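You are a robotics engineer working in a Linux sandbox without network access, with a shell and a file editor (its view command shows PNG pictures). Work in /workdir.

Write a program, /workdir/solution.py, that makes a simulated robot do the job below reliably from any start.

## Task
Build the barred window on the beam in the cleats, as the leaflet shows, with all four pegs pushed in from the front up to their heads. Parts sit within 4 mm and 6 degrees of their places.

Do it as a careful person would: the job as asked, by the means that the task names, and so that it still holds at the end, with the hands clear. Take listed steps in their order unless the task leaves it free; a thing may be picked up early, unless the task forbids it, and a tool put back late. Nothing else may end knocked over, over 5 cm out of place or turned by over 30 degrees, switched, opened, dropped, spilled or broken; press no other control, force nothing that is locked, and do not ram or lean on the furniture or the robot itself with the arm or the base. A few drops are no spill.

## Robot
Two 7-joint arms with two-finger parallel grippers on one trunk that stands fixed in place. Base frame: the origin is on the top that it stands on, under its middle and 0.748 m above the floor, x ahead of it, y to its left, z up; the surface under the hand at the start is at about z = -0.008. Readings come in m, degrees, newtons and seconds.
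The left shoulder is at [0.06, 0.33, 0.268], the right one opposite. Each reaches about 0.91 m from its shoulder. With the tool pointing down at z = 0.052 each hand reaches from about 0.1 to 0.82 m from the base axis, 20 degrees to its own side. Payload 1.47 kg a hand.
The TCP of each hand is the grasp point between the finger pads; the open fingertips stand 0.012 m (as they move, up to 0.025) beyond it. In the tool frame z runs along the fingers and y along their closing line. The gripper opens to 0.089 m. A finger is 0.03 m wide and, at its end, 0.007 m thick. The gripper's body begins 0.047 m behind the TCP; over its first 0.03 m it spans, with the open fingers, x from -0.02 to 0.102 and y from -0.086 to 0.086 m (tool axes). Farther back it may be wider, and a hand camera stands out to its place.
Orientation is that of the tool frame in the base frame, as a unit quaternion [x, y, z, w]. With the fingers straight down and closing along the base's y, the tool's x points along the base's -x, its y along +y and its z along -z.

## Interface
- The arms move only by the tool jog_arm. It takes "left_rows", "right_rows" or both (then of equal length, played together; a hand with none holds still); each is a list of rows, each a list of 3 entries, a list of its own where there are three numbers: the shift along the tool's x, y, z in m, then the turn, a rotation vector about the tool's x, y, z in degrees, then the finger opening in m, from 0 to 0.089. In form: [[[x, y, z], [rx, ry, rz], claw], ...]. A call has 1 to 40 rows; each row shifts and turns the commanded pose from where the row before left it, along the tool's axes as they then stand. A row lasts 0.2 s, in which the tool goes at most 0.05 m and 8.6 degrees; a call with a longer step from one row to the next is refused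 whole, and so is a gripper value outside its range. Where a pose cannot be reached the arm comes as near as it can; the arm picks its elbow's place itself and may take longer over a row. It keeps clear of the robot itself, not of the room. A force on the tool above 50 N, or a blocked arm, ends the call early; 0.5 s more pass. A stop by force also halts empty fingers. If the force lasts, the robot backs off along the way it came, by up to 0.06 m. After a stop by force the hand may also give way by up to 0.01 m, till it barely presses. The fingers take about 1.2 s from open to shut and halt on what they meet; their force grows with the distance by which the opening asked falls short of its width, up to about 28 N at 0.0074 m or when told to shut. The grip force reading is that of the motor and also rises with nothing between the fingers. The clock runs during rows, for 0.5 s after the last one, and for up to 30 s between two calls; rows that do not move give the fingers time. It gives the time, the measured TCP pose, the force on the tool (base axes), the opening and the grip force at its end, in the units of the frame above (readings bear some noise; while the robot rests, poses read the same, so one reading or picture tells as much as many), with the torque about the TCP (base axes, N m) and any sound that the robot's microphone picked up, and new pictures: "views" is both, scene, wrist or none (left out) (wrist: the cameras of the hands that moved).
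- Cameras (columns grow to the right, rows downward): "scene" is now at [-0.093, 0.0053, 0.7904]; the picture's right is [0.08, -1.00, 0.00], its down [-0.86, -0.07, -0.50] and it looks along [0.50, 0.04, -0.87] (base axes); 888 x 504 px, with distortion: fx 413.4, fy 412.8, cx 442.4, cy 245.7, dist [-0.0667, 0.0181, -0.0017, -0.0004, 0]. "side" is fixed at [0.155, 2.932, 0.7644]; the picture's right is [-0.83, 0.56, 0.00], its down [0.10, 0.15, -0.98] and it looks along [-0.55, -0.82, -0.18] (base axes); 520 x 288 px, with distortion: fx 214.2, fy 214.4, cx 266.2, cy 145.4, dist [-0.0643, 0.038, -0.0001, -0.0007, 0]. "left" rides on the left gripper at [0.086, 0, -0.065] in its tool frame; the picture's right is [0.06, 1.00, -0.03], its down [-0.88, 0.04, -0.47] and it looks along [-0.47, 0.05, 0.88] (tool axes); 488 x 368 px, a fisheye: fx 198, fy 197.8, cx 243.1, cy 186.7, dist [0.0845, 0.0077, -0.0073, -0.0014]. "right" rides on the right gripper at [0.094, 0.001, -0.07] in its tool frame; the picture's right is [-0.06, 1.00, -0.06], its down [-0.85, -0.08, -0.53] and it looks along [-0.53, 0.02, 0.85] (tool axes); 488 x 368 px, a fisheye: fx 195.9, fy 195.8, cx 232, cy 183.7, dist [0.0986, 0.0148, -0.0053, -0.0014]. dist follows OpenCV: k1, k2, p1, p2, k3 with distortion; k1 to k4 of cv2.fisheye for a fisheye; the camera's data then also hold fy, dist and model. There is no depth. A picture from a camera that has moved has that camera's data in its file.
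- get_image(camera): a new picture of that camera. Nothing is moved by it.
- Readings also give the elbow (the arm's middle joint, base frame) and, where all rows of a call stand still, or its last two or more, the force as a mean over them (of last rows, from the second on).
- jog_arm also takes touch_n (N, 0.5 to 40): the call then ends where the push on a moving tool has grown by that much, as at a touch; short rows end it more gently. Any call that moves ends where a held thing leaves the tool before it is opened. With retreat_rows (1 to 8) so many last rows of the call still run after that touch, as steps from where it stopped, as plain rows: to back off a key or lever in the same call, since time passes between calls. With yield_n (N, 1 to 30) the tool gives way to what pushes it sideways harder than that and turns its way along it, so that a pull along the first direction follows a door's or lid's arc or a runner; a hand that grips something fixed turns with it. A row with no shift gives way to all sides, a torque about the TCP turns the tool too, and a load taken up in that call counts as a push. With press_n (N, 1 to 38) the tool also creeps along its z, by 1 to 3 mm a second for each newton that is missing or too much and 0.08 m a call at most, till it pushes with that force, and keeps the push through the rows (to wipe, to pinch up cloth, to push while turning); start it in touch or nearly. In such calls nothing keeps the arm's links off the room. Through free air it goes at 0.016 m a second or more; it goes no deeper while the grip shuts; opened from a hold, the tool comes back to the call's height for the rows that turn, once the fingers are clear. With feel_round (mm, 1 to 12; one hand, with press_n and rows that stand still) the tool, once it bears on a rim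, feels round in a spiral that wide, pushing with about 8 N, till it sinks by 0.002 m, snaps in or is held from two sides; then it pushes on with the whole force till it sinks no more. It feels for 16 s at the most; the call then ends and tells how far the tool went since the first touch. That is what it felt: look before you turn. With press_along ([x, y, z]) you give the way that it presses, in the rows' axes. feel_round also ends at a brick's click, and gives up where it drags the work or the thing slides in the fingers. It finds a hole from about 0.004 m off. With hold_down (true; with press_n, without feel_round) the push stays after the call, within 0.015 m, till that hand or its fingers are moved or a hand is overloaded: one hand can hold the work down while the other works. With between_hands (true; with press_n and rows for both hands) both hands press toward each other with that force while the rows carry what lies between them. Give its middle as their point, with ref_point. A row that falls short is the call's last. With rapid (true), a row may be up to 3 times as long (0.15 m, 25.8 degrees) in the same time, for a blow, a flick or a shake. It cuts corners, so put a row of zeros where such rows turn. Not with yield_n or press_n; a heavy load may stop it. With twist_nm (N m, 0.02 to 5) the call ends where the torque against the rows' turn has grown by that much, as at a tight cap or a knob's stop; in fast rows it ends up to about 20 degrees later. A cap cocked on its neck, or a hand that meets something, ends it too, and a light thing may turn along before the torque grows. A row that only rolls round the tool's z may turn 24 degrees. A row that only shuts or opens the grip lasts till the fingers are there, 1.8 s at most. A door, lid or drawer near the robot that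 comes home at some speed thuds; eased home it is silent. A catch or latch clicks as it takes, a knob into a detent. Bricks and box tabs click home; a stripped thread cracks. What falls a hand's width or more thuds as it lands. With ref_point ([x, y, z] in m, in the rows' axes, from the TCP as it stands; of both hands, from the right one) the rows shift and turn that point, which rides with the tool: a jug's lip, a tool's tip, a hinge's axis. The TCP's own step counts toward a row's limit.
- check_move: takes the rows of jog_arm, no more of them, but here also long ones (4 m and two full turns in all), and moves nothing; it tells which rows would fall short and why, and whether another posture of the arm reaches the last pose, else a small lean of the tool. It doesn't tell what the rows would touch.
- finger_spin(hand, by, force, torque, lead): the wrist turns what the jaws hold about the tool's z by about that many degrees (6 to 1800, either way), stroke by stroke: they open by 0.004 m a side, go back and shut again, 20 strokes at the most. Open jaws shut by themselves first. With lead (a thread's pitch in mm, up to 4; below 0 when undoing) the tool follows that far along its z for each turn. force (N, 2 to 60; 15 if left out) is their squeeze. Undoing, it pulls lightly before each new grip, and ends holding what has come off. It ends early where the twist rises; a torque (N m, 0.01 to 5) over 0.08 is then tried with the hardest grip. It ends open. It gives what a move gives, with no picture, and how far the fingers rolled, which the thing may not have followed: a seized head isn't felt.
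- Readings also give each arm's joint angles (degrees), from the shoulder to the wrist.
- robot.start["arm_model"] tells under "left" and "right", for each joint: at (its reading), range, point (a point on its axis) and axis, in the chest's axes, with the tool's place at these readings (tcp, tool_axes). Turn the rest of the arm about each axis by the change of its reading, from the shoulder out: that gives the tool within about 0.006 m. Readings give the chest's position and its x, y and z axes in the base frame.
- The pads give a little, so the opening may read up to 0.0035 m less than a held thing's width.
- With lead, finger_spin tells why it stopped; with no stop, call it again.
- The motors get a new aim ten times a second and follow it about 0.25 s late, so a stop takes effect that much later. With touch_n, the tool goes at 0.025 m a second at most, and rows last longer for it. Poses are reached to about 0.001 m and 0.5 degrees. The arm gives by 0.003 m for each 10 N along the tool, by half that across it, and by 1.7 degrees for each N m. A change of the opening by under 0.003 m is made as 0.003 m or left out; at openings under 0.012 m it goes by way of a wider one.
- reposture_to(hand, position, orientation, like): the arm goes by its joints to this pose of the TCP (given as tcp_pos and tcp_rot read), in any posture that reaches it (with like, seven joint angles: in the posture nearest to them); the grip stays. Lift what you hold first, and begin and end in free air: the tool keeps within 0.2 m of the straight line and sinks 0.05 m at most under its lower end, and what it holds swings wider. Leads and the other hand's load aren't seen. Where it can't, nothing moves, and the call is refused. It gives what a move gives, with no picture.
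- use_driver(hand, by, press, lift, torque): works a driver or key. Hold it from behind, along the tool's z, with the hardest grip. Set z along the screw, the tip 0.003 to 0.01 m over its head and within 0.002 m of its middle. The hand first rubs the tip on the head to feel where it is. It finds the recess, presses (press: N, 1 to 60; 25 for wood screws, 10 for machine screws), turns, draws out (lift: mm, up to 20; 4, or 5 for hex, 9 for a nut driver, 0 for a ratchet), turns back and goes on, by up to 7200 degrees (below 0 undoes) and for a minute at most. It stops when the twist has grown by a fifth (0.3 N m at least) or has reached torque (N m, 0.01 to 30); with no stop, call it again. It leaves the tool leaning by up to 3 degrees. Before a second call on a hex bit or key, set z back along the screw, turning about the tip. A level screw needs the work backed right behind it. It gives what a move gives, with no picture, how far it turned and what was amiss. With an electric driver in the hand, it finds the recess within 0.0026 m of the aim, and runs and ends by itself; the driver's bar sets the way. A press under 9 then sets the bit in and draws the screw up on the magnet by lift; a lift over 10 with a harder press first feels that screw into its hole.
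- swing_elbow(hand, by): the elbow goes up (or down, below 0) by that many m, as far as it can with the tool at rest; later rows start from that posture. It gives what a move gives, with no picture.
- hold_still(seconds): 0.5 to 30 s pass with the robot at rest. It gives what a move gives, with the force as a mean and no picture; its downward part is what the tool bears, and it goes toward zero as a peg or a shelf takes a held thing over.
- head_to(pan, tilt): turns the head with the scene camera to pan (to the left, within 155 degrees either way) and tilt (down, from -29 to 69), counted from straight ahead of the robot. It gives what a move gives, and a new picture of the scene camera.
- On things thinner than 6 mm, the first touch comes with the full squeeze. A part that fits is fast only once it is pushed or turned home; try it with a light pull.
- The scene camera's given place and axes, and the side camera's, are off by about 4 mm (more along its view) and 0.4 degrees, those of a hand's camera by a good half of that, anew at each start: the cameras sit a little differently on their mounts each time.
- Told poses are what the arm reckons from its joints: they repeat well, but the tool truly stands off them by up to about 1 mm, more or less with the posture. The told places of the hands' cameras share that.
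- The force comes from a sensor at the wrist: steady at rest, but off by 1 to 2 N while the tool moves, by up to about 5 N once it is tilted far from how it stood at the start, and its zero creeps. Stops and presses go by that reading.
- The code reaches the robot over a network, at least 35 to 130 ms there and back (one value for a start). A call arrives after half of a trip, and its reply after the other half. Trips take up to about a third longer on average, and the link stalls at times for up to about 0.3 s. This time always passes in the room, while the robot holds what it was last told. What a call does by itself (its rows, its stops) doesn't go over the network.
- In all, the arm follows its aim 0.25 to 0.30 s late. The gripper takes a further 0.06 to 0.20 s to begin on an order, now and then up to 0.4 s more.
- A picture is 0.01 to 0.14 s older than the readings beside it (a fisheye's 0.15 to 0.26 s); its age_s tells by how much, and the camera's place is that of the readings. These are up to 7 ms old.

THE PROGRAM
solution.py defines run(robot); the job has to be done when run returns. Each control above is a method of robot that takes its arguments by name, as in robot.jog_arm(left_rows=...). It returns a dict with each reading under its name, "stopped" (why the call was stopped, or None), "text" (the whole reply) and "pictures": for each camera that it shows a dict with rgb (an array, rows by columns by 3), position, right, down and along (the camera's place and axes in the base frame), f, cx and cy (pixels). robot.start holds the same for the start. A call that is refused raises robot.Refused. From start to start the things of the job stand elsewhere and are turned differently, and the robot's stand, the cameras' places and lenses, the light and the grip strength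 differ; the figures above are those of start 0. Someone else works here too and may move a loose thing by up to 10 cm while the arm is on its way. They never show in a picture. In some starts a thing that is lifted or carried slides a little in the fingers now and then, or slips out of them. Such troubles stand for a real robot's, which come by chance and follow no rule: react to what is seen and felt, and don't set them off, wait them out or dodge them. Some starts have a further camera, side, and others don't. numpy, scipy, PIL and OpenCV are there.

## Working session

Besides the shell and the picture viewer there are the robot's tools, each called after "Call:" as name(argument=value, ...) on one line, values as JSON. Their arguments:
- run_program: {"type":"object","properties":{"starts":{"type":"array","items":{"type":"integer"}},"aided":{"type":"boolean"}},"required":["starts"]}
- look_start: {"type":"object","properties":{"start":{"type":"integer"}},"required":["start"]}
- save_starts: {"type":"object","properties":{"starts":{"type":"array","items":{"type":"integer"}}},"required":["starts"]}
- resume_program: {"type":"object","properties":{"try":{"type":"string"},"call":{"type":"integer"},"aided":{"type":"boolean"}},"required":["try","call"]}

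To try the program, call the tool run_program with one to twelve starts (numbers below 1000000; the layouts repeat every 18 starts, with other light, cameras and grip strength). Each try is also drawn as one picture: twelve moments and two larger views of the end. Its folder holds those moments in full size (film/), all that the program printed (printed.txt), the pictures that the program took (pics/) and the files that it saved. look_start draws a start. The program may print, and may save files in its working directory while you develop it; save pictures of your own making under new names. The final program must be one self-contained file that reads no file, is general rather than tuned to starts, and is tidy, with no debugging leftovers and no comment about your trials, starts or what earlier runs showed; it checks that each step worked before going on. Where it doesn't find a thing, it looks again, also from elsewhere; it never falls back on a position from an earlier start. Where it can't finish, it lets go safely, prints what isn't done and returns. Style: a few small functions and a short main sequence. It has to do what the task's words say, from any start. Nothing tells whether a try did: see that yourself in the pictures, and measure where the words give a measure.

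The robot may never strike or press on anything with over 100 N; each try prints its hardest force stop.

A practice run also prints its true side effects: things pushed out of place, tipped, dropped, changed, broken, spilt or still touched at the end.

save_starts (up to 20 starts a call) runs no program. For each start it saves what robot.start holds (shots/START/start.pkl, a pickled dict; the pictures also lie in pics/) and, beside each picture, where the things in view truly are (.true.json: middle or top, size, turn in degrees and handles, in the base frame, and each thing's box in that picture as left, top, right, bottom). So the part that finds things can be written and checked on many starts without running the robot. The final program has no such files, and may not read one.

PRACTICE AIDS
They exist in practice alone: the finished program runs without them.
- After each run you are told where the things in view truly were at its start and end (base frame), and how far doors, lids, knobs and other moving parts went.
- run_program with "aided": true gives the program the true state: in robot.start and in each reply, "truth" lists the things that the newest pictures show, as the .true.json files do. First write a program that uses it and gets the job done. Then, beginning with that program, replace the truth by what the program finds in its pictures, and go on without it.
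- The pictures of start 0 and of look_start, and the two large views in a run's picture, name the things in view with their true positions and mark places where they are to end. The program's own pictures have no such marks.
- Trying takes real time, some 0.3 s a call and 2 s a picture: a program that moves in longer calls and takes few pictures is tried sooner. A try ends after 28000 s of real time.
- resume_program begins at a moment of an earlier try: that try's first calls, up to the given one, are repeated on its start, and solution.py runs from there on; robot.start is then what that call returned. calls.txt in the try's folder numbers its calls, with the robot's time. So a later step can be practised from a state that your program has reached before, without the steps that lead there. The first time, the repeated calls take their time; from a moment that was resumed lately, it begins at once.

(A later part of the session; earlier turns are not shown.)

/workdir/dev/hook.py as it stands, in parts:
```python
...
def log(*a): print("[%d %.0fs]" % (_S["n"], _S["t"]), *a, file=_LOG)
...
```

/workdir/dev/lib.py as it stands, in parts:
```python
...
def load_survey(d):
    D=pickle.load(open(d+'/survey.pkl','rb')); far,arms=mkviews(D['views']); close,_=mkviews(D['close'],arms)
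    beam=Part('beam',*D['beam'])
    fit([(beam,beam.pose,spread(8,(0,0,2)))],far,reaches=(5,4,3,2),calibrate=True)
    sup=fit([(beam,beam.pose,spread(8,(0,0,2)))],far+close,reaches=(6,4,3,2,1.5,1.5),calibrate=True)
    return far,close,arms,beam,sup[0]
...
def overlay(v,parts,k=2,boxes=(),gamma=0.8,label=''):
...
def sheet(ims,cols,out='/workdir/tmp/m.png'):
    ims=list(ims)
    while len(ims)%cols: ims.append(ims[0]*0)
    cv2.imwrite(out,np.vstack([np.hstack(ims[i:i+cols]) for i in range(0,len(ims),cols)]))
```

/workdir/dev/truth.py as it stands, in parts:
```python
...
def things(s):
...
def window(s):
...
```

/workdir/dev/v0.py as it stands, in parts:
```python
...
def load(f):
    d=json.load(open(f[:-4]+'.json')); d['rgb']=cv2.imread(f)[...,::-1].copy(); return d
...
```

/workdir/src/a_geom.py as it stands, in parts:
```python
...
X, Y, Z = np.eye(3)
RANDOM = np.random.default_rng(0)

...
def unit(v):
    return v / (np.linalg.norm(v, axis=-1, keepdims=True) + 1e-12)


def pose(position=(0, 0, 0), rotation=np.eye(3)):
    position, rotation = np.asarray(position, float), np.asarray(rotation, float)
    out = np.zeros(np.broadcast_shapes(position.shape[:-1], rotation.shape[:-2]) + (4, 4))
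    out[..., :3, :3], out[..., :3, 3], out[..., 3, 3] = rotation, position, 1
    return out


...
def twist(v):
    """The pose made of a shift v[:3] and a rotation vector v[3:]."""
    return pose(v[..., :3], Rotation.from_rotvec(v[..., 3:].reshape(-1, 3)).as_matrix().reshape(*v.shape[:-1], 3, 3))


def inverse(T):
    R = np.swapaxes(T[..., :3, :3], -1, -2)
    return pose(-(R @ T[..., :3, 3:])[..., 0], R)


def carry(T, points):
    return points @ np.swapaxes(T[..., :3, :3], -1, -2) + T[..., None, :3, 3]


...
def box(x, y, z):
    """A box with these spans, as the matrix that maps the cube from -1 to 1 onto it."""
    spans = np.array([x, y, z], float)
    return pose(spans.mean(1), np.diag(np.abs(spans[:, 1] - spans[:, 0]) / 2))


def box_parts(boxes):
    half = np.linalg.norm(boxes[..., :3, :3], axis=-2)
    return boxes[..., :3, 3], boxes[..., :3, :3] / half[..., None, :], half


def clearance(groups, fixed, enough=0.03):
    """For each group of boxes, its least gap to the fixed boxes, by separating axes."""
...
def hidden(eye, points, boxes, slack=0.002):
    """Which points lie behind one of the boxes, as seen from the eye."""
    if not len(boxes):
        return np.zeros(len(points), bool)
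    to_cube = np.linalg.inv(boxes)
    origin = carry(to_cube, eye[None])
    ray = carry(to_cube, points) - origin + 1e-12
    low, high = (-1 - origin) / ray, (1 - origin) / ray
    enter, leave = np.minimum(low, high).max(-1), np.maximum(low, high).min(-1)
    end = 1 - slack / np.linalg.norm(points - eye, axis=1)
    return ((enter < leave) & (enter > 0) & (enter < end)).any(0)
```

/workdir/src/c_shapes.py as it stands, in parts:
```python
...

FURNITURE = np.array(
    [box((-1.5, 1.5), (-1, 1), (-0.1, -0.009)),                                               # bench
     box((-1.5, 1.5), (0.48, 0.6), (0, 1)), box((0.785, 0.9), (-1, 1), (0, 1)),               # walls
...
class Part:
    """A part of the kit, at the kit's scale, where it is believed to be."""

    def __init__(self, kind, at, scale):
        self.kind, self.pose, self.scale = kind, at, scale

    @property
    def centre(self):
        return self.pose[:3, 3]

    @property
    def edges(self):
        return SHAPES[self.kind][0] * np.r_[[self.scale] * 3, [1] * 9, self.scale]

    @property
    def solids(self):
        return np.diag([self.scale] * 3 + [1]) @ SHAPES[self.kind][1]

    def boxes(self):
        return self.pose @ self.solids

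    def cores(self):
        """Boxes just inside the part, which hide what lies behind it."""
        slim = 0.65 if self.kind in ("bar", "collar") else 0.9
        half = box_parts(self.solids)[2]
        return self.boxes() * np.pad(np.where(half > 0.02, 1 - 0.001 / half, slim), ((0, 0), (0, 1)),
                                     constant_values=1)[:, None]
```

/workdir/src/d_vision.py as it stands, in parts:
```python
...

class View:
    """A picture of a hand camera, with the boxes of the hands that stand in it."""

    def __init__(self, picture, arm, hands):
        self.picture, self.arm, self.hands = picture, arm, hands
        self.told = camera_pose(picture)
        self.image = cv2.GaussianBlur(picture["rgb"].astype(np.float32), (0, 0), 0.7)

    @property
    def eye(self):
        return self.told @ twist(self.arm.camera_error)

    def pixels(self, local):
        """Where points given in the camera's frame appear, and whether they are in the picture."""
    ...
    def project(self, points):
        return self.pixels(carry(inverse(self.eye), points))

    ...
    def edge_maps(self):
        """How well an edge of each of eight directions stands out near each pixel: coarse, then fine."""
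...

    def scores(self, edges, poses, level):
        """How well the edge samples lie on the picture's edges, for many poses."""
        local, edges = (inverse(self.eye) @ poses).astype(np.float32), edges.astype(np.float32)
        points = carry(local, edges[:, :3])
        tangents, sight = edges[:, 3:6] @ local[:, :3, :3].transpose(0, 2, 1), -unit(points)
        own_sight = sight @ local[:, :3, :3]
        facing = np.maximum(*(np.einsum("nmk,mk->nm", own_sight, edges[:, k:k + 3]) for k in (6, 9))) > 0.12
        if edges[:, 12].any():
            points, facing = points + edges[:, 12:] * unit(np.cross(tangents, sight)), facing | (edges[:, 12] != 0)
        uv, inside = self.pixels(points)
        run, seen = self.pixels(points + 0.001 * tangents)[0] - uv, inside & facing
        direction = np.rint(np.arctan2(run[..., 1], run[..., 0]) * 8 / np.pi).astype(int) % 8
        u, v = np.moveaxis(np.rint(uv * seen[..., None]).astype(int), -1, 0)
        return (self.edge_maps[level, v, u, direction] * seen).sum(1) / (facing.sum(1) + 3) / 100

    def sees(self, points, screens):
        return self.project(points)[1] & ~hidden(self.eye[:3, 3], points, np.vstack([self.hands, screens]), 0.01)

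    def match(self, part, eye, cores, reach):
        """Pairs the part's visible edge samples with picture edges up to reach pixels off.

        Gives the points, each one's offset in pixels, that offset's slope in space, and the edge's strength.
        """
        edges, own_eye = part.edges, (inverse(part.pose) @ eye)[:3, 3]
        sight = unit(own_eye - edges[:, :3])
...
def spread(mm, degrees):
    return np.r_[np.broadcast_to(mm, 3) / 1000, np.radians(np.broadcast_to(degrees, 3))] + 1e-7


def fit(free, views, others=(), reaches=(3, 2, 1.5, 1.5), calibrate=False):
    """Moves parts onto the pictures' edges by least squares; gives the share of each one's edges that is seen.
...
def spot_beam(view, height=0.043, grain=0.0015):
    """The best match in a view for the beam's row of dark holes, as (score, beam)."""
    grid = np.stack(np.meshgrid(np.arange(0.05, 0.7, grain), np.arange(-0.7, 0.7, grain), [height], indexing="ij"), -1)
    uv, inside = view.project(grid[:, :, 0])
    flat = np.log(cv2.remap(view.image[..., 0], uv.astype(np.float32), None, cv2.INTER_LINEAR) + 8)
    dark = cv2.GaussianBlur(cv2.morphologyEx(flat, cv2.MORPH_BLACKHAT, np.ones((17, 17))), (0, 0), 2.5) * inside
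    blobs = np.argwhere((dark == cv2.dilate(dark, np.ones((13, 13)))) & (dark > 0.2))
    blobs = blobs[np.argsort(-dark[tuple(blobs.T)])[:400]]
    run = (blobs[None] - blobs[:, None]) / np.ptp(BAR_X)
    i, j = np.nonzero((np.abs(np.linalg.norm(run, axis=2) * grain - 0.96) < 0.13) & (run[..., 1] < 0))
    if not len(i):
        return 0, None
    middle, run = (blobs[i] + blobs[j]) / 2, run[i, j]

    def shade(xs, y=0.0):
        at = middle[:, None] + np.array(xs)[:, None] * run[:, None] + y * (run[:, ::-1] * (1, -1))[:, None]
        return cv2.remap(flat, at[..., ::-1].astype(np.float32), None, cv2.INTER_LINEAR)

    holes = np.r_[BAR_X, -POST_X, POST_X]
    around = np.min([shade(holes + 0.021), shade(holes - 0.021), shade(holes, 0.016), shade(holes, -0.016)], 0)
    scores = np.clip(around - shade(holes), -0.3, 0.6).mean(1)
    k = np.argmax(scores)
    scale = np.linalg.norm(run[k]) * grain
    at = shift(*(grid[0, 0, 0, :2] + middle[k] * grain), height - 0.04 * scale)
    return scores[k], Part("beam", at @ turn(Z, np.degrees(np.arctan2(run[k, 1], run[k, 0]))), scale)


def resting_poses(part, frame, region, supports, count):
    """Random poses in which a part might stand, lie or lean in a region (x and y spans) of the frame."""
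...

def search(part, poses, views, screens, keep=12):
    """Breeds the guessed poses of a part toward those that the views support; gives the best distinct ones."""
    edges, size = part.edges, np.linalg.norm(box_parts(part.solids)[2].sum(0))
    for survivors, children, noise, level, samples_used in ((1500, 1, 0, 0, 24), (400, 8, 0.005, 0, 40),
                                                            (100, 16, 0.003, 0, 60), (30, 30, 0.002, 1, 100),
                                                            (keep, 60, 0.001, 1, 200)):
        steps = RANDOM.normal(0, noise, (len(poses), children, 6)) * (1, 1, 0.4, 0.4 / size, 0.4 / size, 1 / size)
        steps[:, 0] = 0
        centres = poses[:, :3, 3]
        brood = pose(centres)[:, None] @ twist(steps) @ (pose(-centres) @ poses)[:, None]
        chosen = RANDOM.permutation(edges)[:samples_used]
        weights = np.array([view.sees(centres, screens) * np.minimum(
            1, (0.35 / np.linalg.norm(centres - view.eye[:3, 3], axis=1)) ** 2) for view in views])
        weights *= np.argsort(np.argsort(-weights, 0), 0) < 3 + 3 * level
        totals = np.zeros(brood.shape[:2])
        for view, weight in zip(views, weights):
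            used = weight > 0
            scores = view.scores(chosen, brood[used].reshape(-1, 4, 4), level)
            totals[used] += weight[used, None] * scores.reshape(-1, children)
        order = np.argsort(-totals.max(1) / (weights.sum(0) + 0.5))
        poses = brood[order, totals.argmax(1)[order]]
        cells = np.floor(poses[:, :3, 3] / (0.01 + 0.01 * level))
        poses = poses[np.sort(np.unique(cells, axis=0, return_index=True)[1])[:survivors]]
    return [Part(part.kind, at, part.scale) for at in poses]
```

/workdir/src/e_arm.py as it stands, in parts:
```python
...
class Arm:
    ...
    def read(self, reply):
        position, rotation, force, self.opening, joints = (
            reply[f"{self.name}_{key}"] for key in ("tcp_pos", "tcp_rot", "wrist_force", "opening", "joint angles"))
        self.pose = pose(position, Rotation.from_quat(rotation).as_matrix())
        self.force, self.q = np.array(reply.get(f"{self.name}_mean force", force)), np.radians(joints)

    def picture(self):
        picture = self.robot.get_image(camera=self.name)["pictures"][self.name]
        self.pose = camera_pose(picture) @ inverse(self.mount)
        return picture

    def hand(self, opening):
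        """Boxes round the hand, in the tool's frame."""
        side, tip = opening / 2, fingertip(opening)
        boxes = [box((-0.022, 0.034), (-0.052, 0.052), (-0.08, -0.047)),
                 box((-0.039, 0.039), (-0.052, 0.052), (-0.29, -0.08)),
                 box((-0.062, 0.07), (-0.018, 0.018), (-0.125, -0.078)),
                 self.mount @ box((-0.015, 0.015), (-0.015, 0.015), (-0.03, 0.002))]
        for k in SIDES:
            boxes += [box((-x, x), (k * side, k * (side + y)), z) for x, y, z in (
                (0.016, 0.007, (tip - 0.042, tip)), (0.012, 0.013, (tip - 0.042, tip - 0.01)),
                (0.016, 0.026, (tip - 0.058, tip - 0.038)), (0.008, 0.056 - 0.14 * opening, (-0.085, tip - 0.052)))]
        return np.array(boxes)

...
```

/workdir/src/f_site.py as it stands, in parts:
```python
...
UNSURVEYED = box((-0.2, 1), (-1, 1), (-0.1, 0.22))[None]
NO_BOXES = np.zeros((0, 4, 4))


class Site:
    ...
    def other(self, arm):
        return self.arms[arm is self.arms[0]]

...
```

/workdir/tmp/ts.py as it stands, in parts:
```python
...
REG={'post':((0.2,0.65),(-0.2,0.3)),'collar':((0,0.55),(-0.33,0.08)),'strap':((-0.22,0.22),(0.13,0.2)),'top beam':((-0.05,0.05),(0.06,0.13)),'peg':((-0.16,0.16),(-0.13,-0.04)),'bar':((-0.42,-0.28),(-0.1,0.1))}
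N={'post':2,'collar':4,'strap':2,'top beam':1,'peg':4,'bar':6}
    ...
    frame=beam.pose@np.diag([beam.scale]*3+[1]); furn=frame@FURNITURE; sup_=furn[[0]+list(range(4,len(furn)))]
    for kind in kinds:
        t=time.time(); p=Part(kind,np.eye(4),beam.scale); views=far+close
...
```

View /workdir/tmp/m.png

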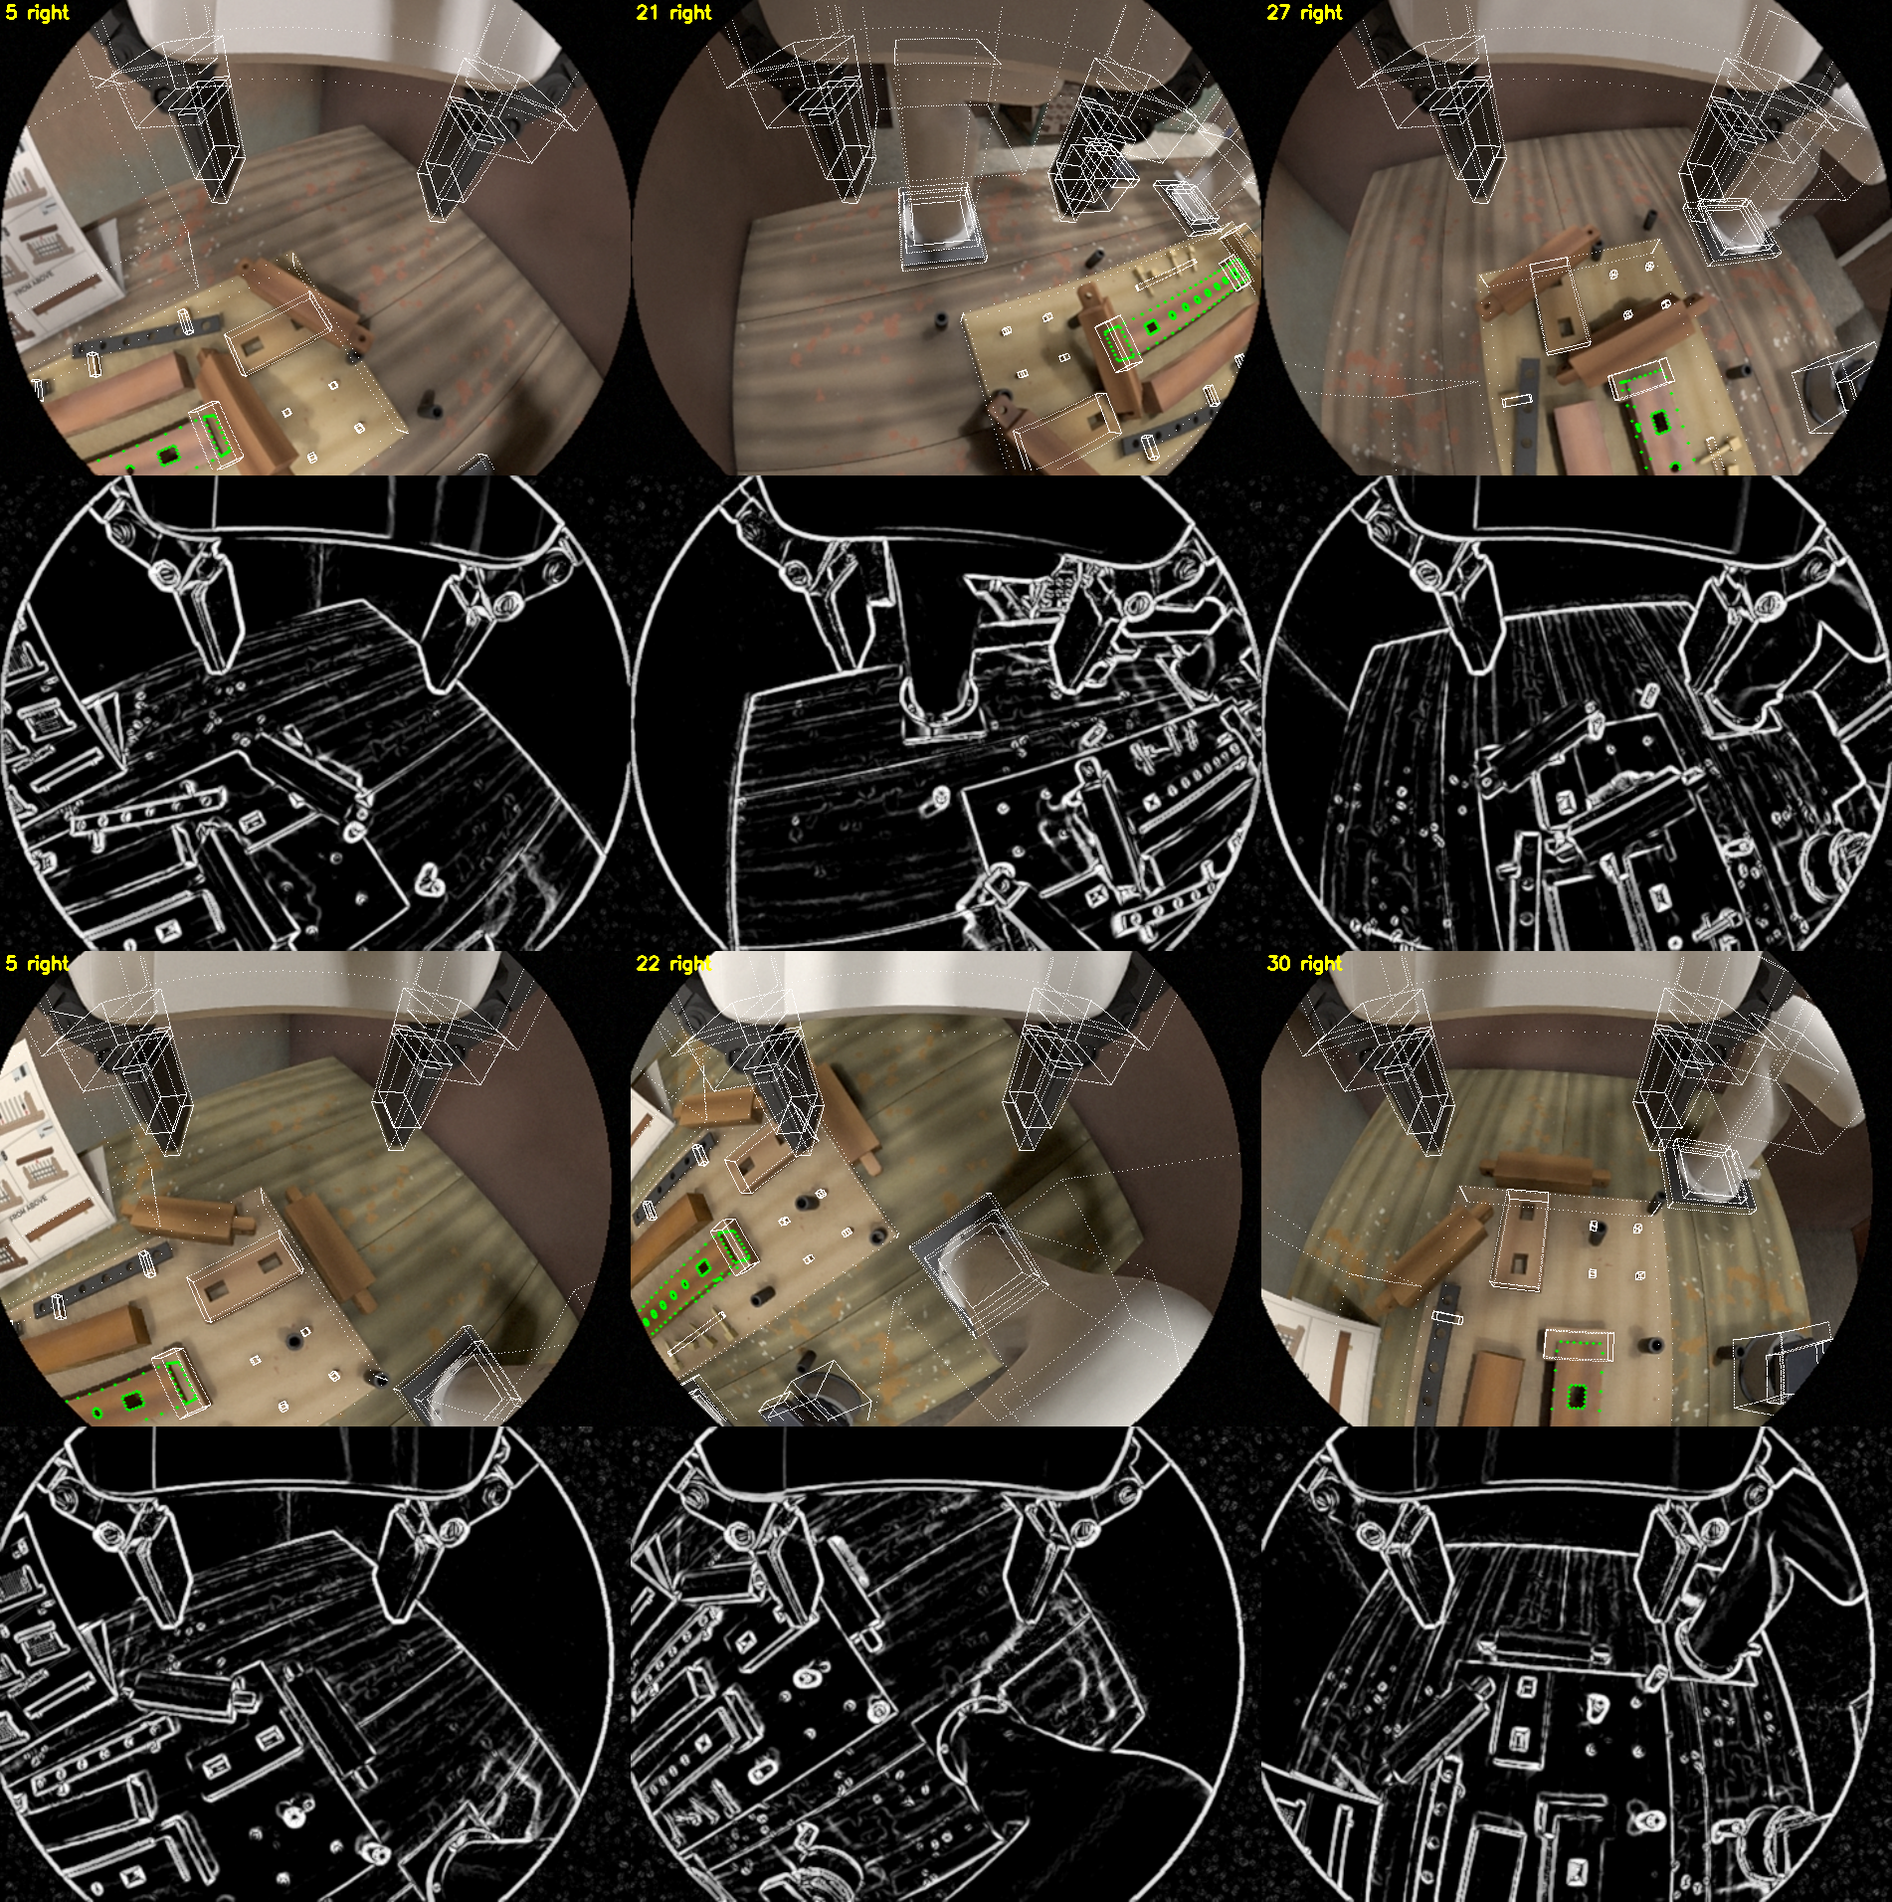

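```bash
cd /workdir && cat > tmp/t.py <<'EOF'
exec(open('/workdir/dev/lib.py').read())
def proj(c,P):
    L=(P-c['position'])@np.column_stack([c['right'],c['down'],c['along']])
    x,y=L[...,0]/L[...,2],L[...,1]/L[...,2]; r2=x*x+y*y; k=c['dist']; g=1+k[0]*r2+k[1]*r2*r2
    return np.stack([c['f']*x*g+c['cx'],c['fy']*y*g+c['cy']],-1)
def col(c,P):
    uv=np.rint(proj(c,np.array(P))).astype(int); ok=(uv>0).all(1)&(uv<c['rgb'].shape[1::-1]).all(1); uv=uv[ok]
    L=np.log(cv2.blur(c['rgb'].astype(np.float32),(3,3))[uv[:,1],uv[:,0]]+4)
    return np.median(np.column_stack([L.mean(1),L[:,0]-L[:,1],L[:,1]-L[:,2]]),0)
for s in range(36):
    d=pickle.load(open(f'shots/{s}/start.pkl','rb')); c=d['pictures']['scene']
    if abs(c['position'][1])>0.1: continue
    W,sc,a=TR.window(s); T=TR.things(s)
    b=col(c,carry(W,np.array([[x,-0.11,0] for x in np.linspace(-0.35,0.35,15)])))
    o={'bench':col(c,carry(W,np.array([[x,-0.17,0] for x in np.linspace(-0.45,0.35,15)])))}
    for k in ('post','beam','collar','strap','bar'): o[k]=col(c,[t['centre'] for t in T[k]])
    print('%2d board %4.1f %5.2f %5.2f'%(s,*b),' '.join('| %s %4.1f %5.2f %5.2f'%(k[:5],*(v-b)) for k,v in o.items()))
EOF
python tmp/t.py
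```

```text
 0 board  4.3  0.25  0.06 | bench  0.1  0.01 -0.03 | post -0.3  0.23  0.25 | beam -0.3  0.30  0.21 | colla -0.3  0.01  0.14 | strap -0.8 -0.03  0.12 | bar  0.0 -0.04  0.10
 1 board  4.8  0.19  0.21 | bench -0.3 -0.08 -0.06 | post -0.8  0.21  0.21 | beam -0.7  0.28  0.35 | colla -2.5 -0.11 -0.21 | strap -0.7 -0.06 -0.07 | bar -0.5 -0.08 -0.02
 2 board  4.8  0.28  0.32 | bench -0.5 -0.07  0.00 | post -0.1  0.04  0.07 | beam -0.4  0.18 -0.06 | colla -1.0 -0.08 -0.25 | strap -1.2 -0.16 -0.30 | bar -0.3 -0.18 -0.19
 3 board  4.8  0.18  0.40 | bench -0.1  0.08 -0.17 | post -0.6  0.21  0.63 | beam -0.6  0.25  0.14 | colla -1.3 -0.08 -0.16 | strap -1.2 -0.01 -0.09 | bar -0.3 -0.17 -0.13
 5 board  4.6  0.16  0.38 | bench -0.1  0.07 -0.23 | post -0.0  0.07 -0.13 | beam -0.4  0.24  0.14 | colla  0.7 -0.16 -0.36 | strap -1.2 -0.06 -0.08 | bar -0.1 -0.08 -0.10
 6 board  4.9  0.13  0.41 | bench -0.4  0.06 -0.18 | post -0.7  0.33  0.18 | beam -0.6  0.29  0.07 | colla -1.5 -0.02 -0.26 | strap -0.9 -0.08 -0.30 | bar -0.5  0.02 -0.06
 7 board  4.7  0.29  0.39 | bench -0.4 -0.03 -0.24 | post  0.0 -0.14 -0.32 | beam -0.4  0.23  0.07 | colla  0.2 -0.16 -0.32 | strap -1.0 -0.17 -0.28 | bar -0.5 -0.18 -0.19
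 9 board  4.7  0.02  0.31 | bench -0.5  0.00 -0.12 | post -0.5  0.15  0.23 | beam -0.6  0.20  0.35 | colla -1.2 -0.05 -0.18 | strap -1.1 -0.09 -0.31 | bar -0.2 -0.13 -0.18
10 board  4.6  0.01  0.48 | bench -0.2  0.05 -0.03 | post -0.8  0.22  0.34 | beam -0.6  0.27  0.18 | colla -0.2 -0.10 -0.42 | strap -0.8 -0.12 -0.43 | bar -0.3 -0.11 -0.21
11 board  4.9  0.17  0.21 | bench -0.5 -0.02  0.02 | post -1.0  0.23  0.67 | beam -0.7  0.23  0.40 | colla  0.6 -0.14 -0.22 | strap -1.0 -0.10 -0.18 | bar -0.1  0.02  0.03
12 board  5.0  0.16  0.27 | bench -0.5  0.11 -0.19 | post -1.0  0.32  0.11 | beam -0.5  0.24  0.30 | colla -1.4 -0.06 -0.13 | strap -1.3 -0.08 -0.21 | bar -0.3 -0.11 -0.08
14 board  4.8  0.05  0.39 | bench -0.4 -0.01 -0.17 | post -0.8  0.29  0.12 | beam -0.1  0.19 -0.03 | colla -1.4 -0.08 -0.25 | strap -1.2 -0.11 -0.32 | bar -0.4 -0.14 -0.20
16 board  4.7  0.09  0.32 | bench -0.6  0.01 -0.00 | post  0.2  0.10  0.04 | beam -0.1  0.27  0.19 | colla  0.3 -0.10 -0.26 | strap -0.8 -0.09 -0.23 | bar -0.2 -0.07 -0.05
18 board  4.9  0.12  0.25 | bench -0.2  0.10 -0.09 | post -0.9  0.36  0.51 | beam -0.5  0.22  0.29 | colla -1.3 -0.07 -0.16 | strap -0.6 -0.02 -0.05 | bar -0.5 -0.10 -0.10
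19 board  4.8  0.13  0.35 | bench -0.3 -0.03 -0.17 | post -0.6  0.25  0.05 | beam -0.3  0.20  0.43 | colla -1.1 -0.02 -0.07 | strap -1.0 -0.13 -0.22 | bar  0.4 -0.15 -0.25
20 board  4.4  0.14  0.30 | bench -0.3  0.02  0.01 | post  0.3  0.03 -0.06 | beam -0.1  0.12  0.20 | colla -0.2 -0.08 -0.16 | strap -0.9 -0.12 -0.21 | bar  0.0 -0.14 -0.10
21 board  4.8  0.25  0.30 | bench -0.5 -0.02 -0.09 | post -0.6  0.34  0.02 | beam -0.2  0.23 -0.09 | colla -1.4 -0.02 -0.15 | strap -1.4 -0.06 -0.20 | bar -0.4  0.01 -0.01
22 board  4.8  0.14  0.25 | bench -0.5 -0.01  0.15 | post -0.9  0.27  0.54 | beam -0.5  0.24  0.38 | colla -1.1 -0.03 -0.06 | strap -1.2 -0.10 -0.19 | bar -0.3  0.02  0.10
23 board  4.7  0.22  0.36 | bench -0.4  0.04 -0.22 | post  0.0  0.02 -0.08 | beam -0.7  0.21  0.08 | colla -0.2 -0.07 -0.28 | strap -1.0 -0.12 -0.34 | bar -0.2 -0.04 -0.08
25 board  4.5  0.17  0.36 | bench -0.1  0.04 -0.19 | post -0.3  0.09 -0.11 | beam -0.2  0.27 -0.03 | colla -0.6 -0.08 -0.29 | strap -1.0 -0.09 -0.33 | bar -0.4 -0.01 -0.04
26 board  4.8  0.05  0.29 | bench -0.2  0.02 -0.10 | post -1.3  0.28  0.34 | beam -0.6  0.14  0.28 | colla -1.1 -0.09 -0.23 | strap -1.0 -0.12 -0.24 | bar -0.0 -0.12 -0.18
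27 board  4.7  0.11  0.39 | bench -0.3  0.07 -0.13 | post -1.1  0.29  0.30 | beam -0.3  0.31  0.13 | colla  0.3 -0.08 -0.27 | strap -1.2 -0.07 -0.26 | bar -0.1  0.03 -0.01
29 board  4.8  0.19  0.40 | bench -0.6  0.00  0.05 | post -0.7  0.10  0.19 | beam -0.8  0.21  0.12 | colla  0.6 -0.15 -0.37 | strap -1.1 -0.14 -0.35 | bar -0.6 -0.04 -0.03
30 board  4.8  0.21  0.33 | bench -0.2  0.05 -0.02 | post -0.9  0.32  0.07 | beam -0.2  0.28  0.06 | colla -1.2 -0.06 -0.25 | strap -1.2 -0.13 -0.26 | bar -0.3 -0.12 -0.16
32 board  4.9  0.19  0.31 | bench -0.3  0.01  0.15 | post -0.7  0.31  0.42 | beam -0.5  0.23  0.10 | colla -1.6 -0.10 -0.22 | strap -1.3 -0.08 -0.22 | bar -0.3 -0.14 -0.17
34 board  4.6  0.06  0.47 | bench -0.5  0.00 -0.11 | post  0.2  0.11 -0.11 | beam -0.2  0.19  0.15 | colla  0.6 -0.11 -0.37 | strap -1.0 -0.06 -0.28 | bar -0.0  0.04  0.02
```

```bash
cd /workdir && python - <<'EOF'
s=open('src/d_vision.py').read()
s=s.replace('''        self.image = cv2.GaussianBlur(picture["rgb"].astype(np.float32), (0, 0), 0.7)
''','''        smooth = cv2.GaussianBlur(picture["rgb"].astype(np.float32), (0, 0), 0.7)
        self.image = smooth + 1.5 * cv2.GaussianBlur(smooth - smooth.mean(2, keepdims=True), (0, 0), 0.7)
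        tints = np.log(smooth + 4) @ np.float32([[1 / 3, 1, 0], [1 / 3, -1, 1], [1 / 3, 0, -1]])
        self.tints = tints - np.median(tints[20:-140:4, 60:-60:4], (0, 1))
''')
s=s.replace("flat = np.log(cv2.remap(view.image[..., 0], uv.astype(np.float32), None, cv2.INTER_LINEAR) + 8)",
"flat = np.log(np.abs(cv2.remap(view.image[..., 0], uv.astype(np.float32), None, cv2.INTER_LINEAR)) + 8)")
a=s.index('    def scores(self'); b=s.index('    def sees(self')
s=s[:a]+'''    def scores(self, edges, poses, level):
        """How well the edge samples lie on the picture's edges, for many poses."""
        local, edges = (inverse(self.eye) @ poses)[:, :3].astype(np.float32), edges.astype(np.float32)
        points, tangents, face_a, face_b = (
            np.moveaxis(np.moveaxis(local[..., :3], 1, 0) @ edges[:, k:k + 3].T, 0, -1) for k in (0, 3, 6, 9))
        points += local[:, None, :, 3]
        sight = -unit(points)
        facing = np.maximum((face_a * sight).sum(-1), (face_b * sight).sum(-1)) > 0.12
        if edges[:, 12].any():
            points, facing = points + edges[:, 12:] * unit(np.cross(tangents, sight)), facing | (edges[:, 12] != 0)
        uv, inside = self.pixels(points)
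        run, seen = self.pixels(points + 0.001 * tangents)[0] - uv, inside & facing
        direction = np.rint(np.arctan2(run[..., 1], run[..., 0]) * (8 / np.pi)).astype(int) & 7
        u, v = (np.rint(uv[..., k] * seen).astype(int) for k in (0, 1))
        return (self.edge_maps[level][v, u, direction] * seen).sum(1) / (facing.sum(1) + 3) / 100

    def likeness(self, part, poses):
        """How much of the part, in each pose, covers pixels of its own tint rather than the bench's."""
        uv, inside = self.project(carry(poses, part.spine))
        u, v = (np.rint(uv[..., k] * inside).astype(int) for k in (0, 1))
        tint = np.array(TINTS[part.kind])
        return (inside * (1 + np.tanh((self.tints[v, u] - 0.6 * tint) @ (tint / TINT_SPREAD ** 2) / 2)) / 2).mean(-1)

'''+s[b:]
a=s.index('def search(')
s=s[:a]+'''def best_views(views, points, screens, count):
    """Weights of the nearest views that show each point."""
    weights = np.array([view.sees(points, screens) / (0.6 + (np.linalg.norm(points - view.eye[:3, 3], axis=1) / 0.4) ** 2)
                        for view in views])
    return weights * (np.argsort(np.argsort(-weights, 0), 0) < count)


def search(part, poses, views, solids):
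    """Breeds the guessed poses of a part toward those that the views support; gives the best distinct ones."""
    half = box_parts(part.solids)[2].sum(0)
    for survivors, children, noise, level, count in BREEDING:
        steps = RANDOM.normal(0, noise, (len(poses), children, 6)) * np.r_[1, 1, 0.6, np.r_[0.4, 0.4, 1] / half.max()]
        slides = RANDOM.normal(0, 0.3, (len(poses), children, 3)) * half * (half == half.max())
        steps[:, ::4], slides[:, 0], slides[:, np.arange(children) % 4 > 0] = 0, 0, 0
        centres = poses[:, :3, 3]
        brood = pose(centres)[:, None] @ twist(steps) @ (pose(-centres) @ poses)[:, None] @ pose(slides)
        edges, totals = RANDOM.permutation(part.edges)[:count], np.zeros(brood.shape[:2])
        weights = best_views(views, centres, solids if children > 1 else NO_BOXES, 4 + 2 * level)
        for view, weight in zip(views, weights):
            if weight.any():
                tried = brood[weight > 0].reshape(-1, 4, 4)
                scores = view.scores(edges, tried, level) + 0.3 * view.likeness(part, tried)
                totals[weight > 0] += weight[weight > 0, None] * scores.reshape(-1, children)
        order = np.argsort(-totals.max(1) / (weights.sum(0) + 0.5))
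        poses = brood[order, totals.argmax(1)[order]]
        cells = np.hstack([np.floor(poses[:, :3, 3] / 0.012), np.abs(poses[:, 2, :3]) > 0.7])
        poses = poses[np.sort(np.unique(cells, axis=0, return_index=True)[1])[:2 * survivors]]
        poses = poses[clearance(poses[:, None] @ part.solids, solids, 0.0) > -0.008][:survivors]
    return [Part(part.kind, at, part.scale) for at in poses]


def confirm(part, views, others, freedom):
    """Fits a part in the views that show it best; tells how sure it is that the part is there."""
    weights = best_views(views, part.centre[None], np.vstack([other.cores() for other in others]), 6)[:, 0]
    views = [view for view, weight in zip(views, weights) if weight]
    if not views:
        return 0
    support = fit([(part, *freedom)], views, others)[0]
    return support * (0.5 + 0.5 * np.mean([view.likeness(part, part.pose) for view in views]))
'''
s=s.replace('''class View:''','''TINT_SPREAD = np.array([0.4, 0.06, 0.2])
BREEDING = (  # survivors, children of each, their scatter in m, edge map, edge samples
    (1000, 1, 0, 0, 24), (300, 8, 0.006, 0, 40), (100, 16, 0.004, 0, 60), (60, 24, 0.003, 0, 60),
    (30, 32, 0.002, 1, 100), (14, 48, 0.001, 1, 200))


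class View:''')
open('src/d_vision.py','w').write(s)
s=open('src/c_shapes.py').read()
s=s.replace('''
FURNITURE = ''','''TINTS = {  # log of brightness, of red over green and of green over blue, against the bench
    "post": (-0.3, 0.25, 0.3), "top beam": (-0.1, 0.2, 0.2), "bar": (0, -0.14, -0.12), "collar": (-1, -0.1, -0.18),
    "strap": (-0.8, -0.12, -0.2), "peg": (0.4, -0.03, 0.2)}

FURNITURE = ''')
s=s.replace('''    def boxes(self):''','''    @property
    def spine(self):
        """Points along the middle of the part."""
        centres, _, half = box_parts(self.solids)
        return np.linspace(centres.mean(0) - 0.9 * half.max() * (half == half.max()).any(0),
                           centres.mean(0) + 0.9 * half.max() * (half == half.max()).any(0), 7)

    def boxes(self):''')
open('src/c_shapes.py','w').write(s)
s=open('src/a_geom.py').read()
s=s.replace('RANDOM = ','NO_BOXES = np.zeros((0, 4, 4))\nRANDOM = ')
s=s.replace("    return v / (np.linalg.norm(v, axis=-1, keepdims=True) + 1e-12)","    return v / (np.sqrt((v * v).sum(-1, keepdims=True)) + 1e-12)")
a=s.index('    if not len(boxes):')
s=s[:a]+'''    to_cube = np.linalg.inv(boxes)[:, :3].astype(np.float32)
    origin, ray = to_cube @ np.float32([*eye, 1])[:, None], to_cube[..., :3] @ np.float32(points - eye).T + 1e-9
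    low, high = (-1 - origin) / ray, (1 - origin) / ray
    enter, leave = np.minimum(low, high).max(1), np.maximum(low, high).min(1)
    end = 1 - slack / np.linalg.norm(points - eye, axis=1)
    return ((enter < leave) & (enter > 0) & (enter < end)).any(0)
'''
open('src/a_geom.py','w').write(s)
s=open('src/f_site.py').read().replace('NO_BOXES = np.zeros((0, 4, 4))\n',''); open('src/f_site.py','w').write(s)
s=open('src/e_arm.py').read().replace("box((-0.022, 0.034), (-0.052, 0.052), (-0.08, -0.047)),","box((-0.022, 0.034), (-0.052, 0.052), (-0.08, -0.047)),"); open('src/e_arm.py','w').write(s)
s=open('tmp/ts.py').read()
a=s.index('    for kind in kinds:')
s=s[:a]+'''    known=[beam]
    for kind in kinds:
        t=time.time(); p=Part(kind,np.eye(4),beam.scale); views=far+close
        c=search(p,resting_poses(p,frame,REG[kind],sup_,20000),views,np.vstack([furn[:3],furn[4:]]+[k.boxes() for k in known])); t1=time.time()
        res=[(confirm(q,views,known,(q.pose,spread(4,5))),q) for q in c]
        res.sort(key=lambda r:-r[0]); out=[]
        for f,q in res:
            if all(clearance(q.cores()[None],o.cores())[0]>-0.001 for _,o in out): out.append((f,q))
        known+=[q for f,q in out[:N[kind]]]
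        C=np.array([t_['centre'] for t_ in T[kind.split()[-1]]])
        print('    ',kind,'%.1f+%.1fs'%(t1-t,time.time()-t1),' '.join(('| ' if i==N[kind] else '')+'%.2f(%.0f)'%(f,1000*np.linalg.norm(C-(q.centre+(0.024*q.scale*q.pose[:3,1] if kind=='peg' else 0)),axis=1).min()) for i,(f,q) in enumerate(out[:N[kind]+2])),end='\\n' if kind in('post','peg') else '')
    pickle.dump([(k.kind,k.pose,k.scale) for k in known],open(f'/workdir/tmp/found{s}.pkl','wb'))
'''
open('tmp/ts.py','w').write(s)
EOF
export OMP_NUM_THREADS=1 OPENBLAS_NUM_THREADS=1; (python tmp/ts.py "top beam,strap,post,collar,peg" 1 16 14 20 3 > tmp/o1 2>&1 & python tmp/ts.py "top beam,strap,post,collar,peg" 23 6 26 33 17 > tmp/o2 2>&1; wait); cat tmp/o1 tmp/o2
```

```text
1 sup 0.91 dW [0.2 0.7 0.1] scale 0.9618 0.9610 [ 0.1 -0.4 -3.1 -0.2  0.1  0.1] [ 1.7  2.2 -3.3 -0.3  0.1  0. ]
     top beam 1.3+0.4s 0.83(1)     strap 1.1+0.4s 0.76(1) 0.55(42)     post 0.9+0.4s 0.81(2) 0.80(2)
     collar 1.0+0.3s 0.78(2) 0.76(1) 0.72(1) 0.65(1) | 0.50(74) 0.43(99)     peg 1.0+0.4s 0.61(1) 0.59(125) 0.57(65) 0.56(190)
16 sup 0.91 dW [-0.3  0.7  0.9] scale 0.9760 0.9756 [2.7 1.3 0.  0.  0.1 0.1] [ 0.7 -1.4 -0.6 -0.2  0.3  0.2]
     top beam 1.1+0.4s 0.82(1)     strap 1.1+0.4s 0.54(41) 0.41(4) | 0.26(17)     post 1.0+0.4s 0.78(1) 0.59(6)
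     collar 1.1+0.3s 0.72(1) 0.64(2) 0.64(1) 0.62(4) | 0.42(111)     peg 1.0+0.4s 0.60(1) 0.54(63) 0.52(187) 0.51(121)
14 sup 0.86 dW [-0.5  1.2  0.3] scale 0.9267 0.9293 [-1.3 -1.9 -1.1 -0.   0.1 -0.4] [ 2.5  0.5 -2.4  0.1  0.2  0. ]
     top beam 1.2+0.4s 0.71(0)     strap 1.1+0.4s 0.67(1) 0.50(6)     post 0.9+0.4s 0.69(0) 0.22(23)
     collar 1.0+0.3s 0.62(2) 0.58(123) 0.56(1) 0.55(1) | 0.52(138) 0.50(105)     peg 1.1+0.4s 0.57(1) 0.57(170) 0.55(64) 0.53(119)
20 sup 0.88 dW [ 0.7  0.7 -0.5] scale 0.9250 0.9244 [-2.  -1.  -0.6 -0.3  0.3 -0. ] [-1.   0.1 -3.  -0.4  0.4 -0.1]
     top beam 1.2+0.4s 0.63(1)     strap 1.2+0.5s 0.63(1) 0.50(40) | 0.42(11) 0.33(16)     post 0.9+0.4s 0.30(21)
     collar 1.1+0.3s 0.68(1) 0.64(1) 0.62(1) 0.60(1) | 0.54(118) 0.43(142)     peg 1.1+0.4s 0.61(118) 0.58(165) 0.58(63) 0.51(1)
3 sup 0.86 dW [ 0.6  0.8 -0.5] scale 0.9598 0.9585 [ 0.6  0.1  0.4  0.  -0.1  0.2] [ 1.6 -0.7  0.6  0.   0.2 -0. ]
     top beam 1.3+0.4s 0.69(2)     strap 1.3+0.4s 0.60(2) 0.49(10) | 0.49(1) 0.45(12)     post 1.0+0.4s 0.50(1) 0.40(7)
     collar 1.0+0.3s 0.65(3) 0.61(1) 0.58(1) 0.58(1) | 0.51(175) 0.37(167)     peg 1.0+0.3s 0.60(2) 0.58(177) 0.57(64) 0.55(127)
17 sup 0.89 dW [0.2 0.8 0.6] scale 0.9339 0.9341 [-0.2 -1.3  0.1 -0.3 -0.2 -0.3] [ 2.   2.7 -1.4 -0.2  0.  -0.2]
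     top beam 1.3+0.4s 0.65(1)     strap 1.0+0.4s 0.73(0) 0.55(41) | 0.38(14)     post 0.9+0.4s 0.83(2) 0.82(1)
     collar 1.1+0.3s 0.77(2) 0.71(0) 0.68(2) 0.66(2) | 0.33(33)     peg 1.0+0.4s 0.63(2) 0.60(52) 0.59(1) 0.53(116)
23 sup 0.89 dW [ 0.8  0.9 -0.3] scale 0.9541 0.9537 [-1.7 -1.6  2.1 -0.2  0.1 -0. ] [-1.5  0.3 -2.1 -0.  -0.2  0.1]
     top beam 1.1+0.4s 0.84(1)     strap 1.1+0.4s 0.76(1) 0.70(1) | 0.34(24)     post 1.0+0.4s 0.83(2) 0.67(3)
     collar 1.1+0.3s 0.76(1) 0.75(3) 0.75(3) 0.68(2) | 0.36(115) 0.33(115)     peg 1.1+0.4s 0.60(2) 0.53(48) 0.51(162) 0.48(109) | 0.11(126)
26 sup 0.87 dW [-0.1  1.7  0.6] scale 0.9821 0.9854 [ 0.2  2.  -3.4 -0.2  0.1 -0.1] [ 1.6 -0.6 -0.4 -0.2 -0.1  0.2]
     top beam 1.1+0.4s 0.73(0)     strap 1.1+0.4s 0.70(1) 0.69(1) | 0.36(16)     post 0.9+0.4s 0.67(1) 0.23(8)
     collar 1.0+0.3s 0.77(1) 0.76(2) 0.76(1) 0.75(2) | 0.58(119) 0.44(156)     peg 1.0+0.4s 0.54(1) 0.53(124) 0.45(59) 0.40(189) | 0.14(37)
33 sup 0.88 dW [-1.   1.1  0.5] scale 0.9437 0.9439 [-1.2  0.1 -1.4 -0.2  0.   0.1] [-0.9  0.3 -0.6 -0.1 -0.1  0. ]
     top beam 1.1+0.4s 0.68(1)     strap 1.2+0.5s 0.46(81) 0.33(11) | 0.31(26) 0.23(31)     post 1.0+0.4s 0.76(1) 0.75(1)
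     collar 1.0+0.3s 0.69(2) 0.67(1) 0.66(1) 0.65(70) | 0.62(2) 0.55(115)     peg 1.0+0.4s 0.54(165) 0.53(0) 0.53(107) 0.52(61)
6 sup 0.87 dW [ 0.3  0.4 -0.5] scale 0.9736 0.9732 [ 0.8  1.7 -2.4  0.2  0.1 -0. ] [-0.1  0.2  2.7 -0.1 -0.1  0.1]
     top beam 1.1+0.4s 0.67(1)     strap 1.1+0.4s 0.72(2) 0.39(83) | 0.31(19)     post 1.1+0.4s 0.84(2) 0.67(1)
     collar 1.0+0.3s 0.66(1) 0.63(1) 0.62(3) 0.59(132) | 0.54(2) 0.49(194)     peg 1.0+0.4s 0.64(2) 0.61(114) 0.57(63) 0.53(190)
```

```bash
cd /workdir && cat > tmp/t.py <<'EOF'
exec(open('/workdir/dev/lib.py').read())
ims=[]
for s in sys.argv[1:]:
    d=glob.glob(f'runs/0*_start{s}/survey.pkl')[0][:-11]
    far,close,arms,beam,sup=load_survey(d); P=[Part(*p) for p in pickle.load(open(f'tmp/found{s}.pkl','rb'))]
    for v in (far[2],far[9],far[10]): ims.append(overlay(v,P,1.3))
sheet(ims,3)
EOF
python tmp/t.py 20 26 33 6
```

```text
(no output)
```

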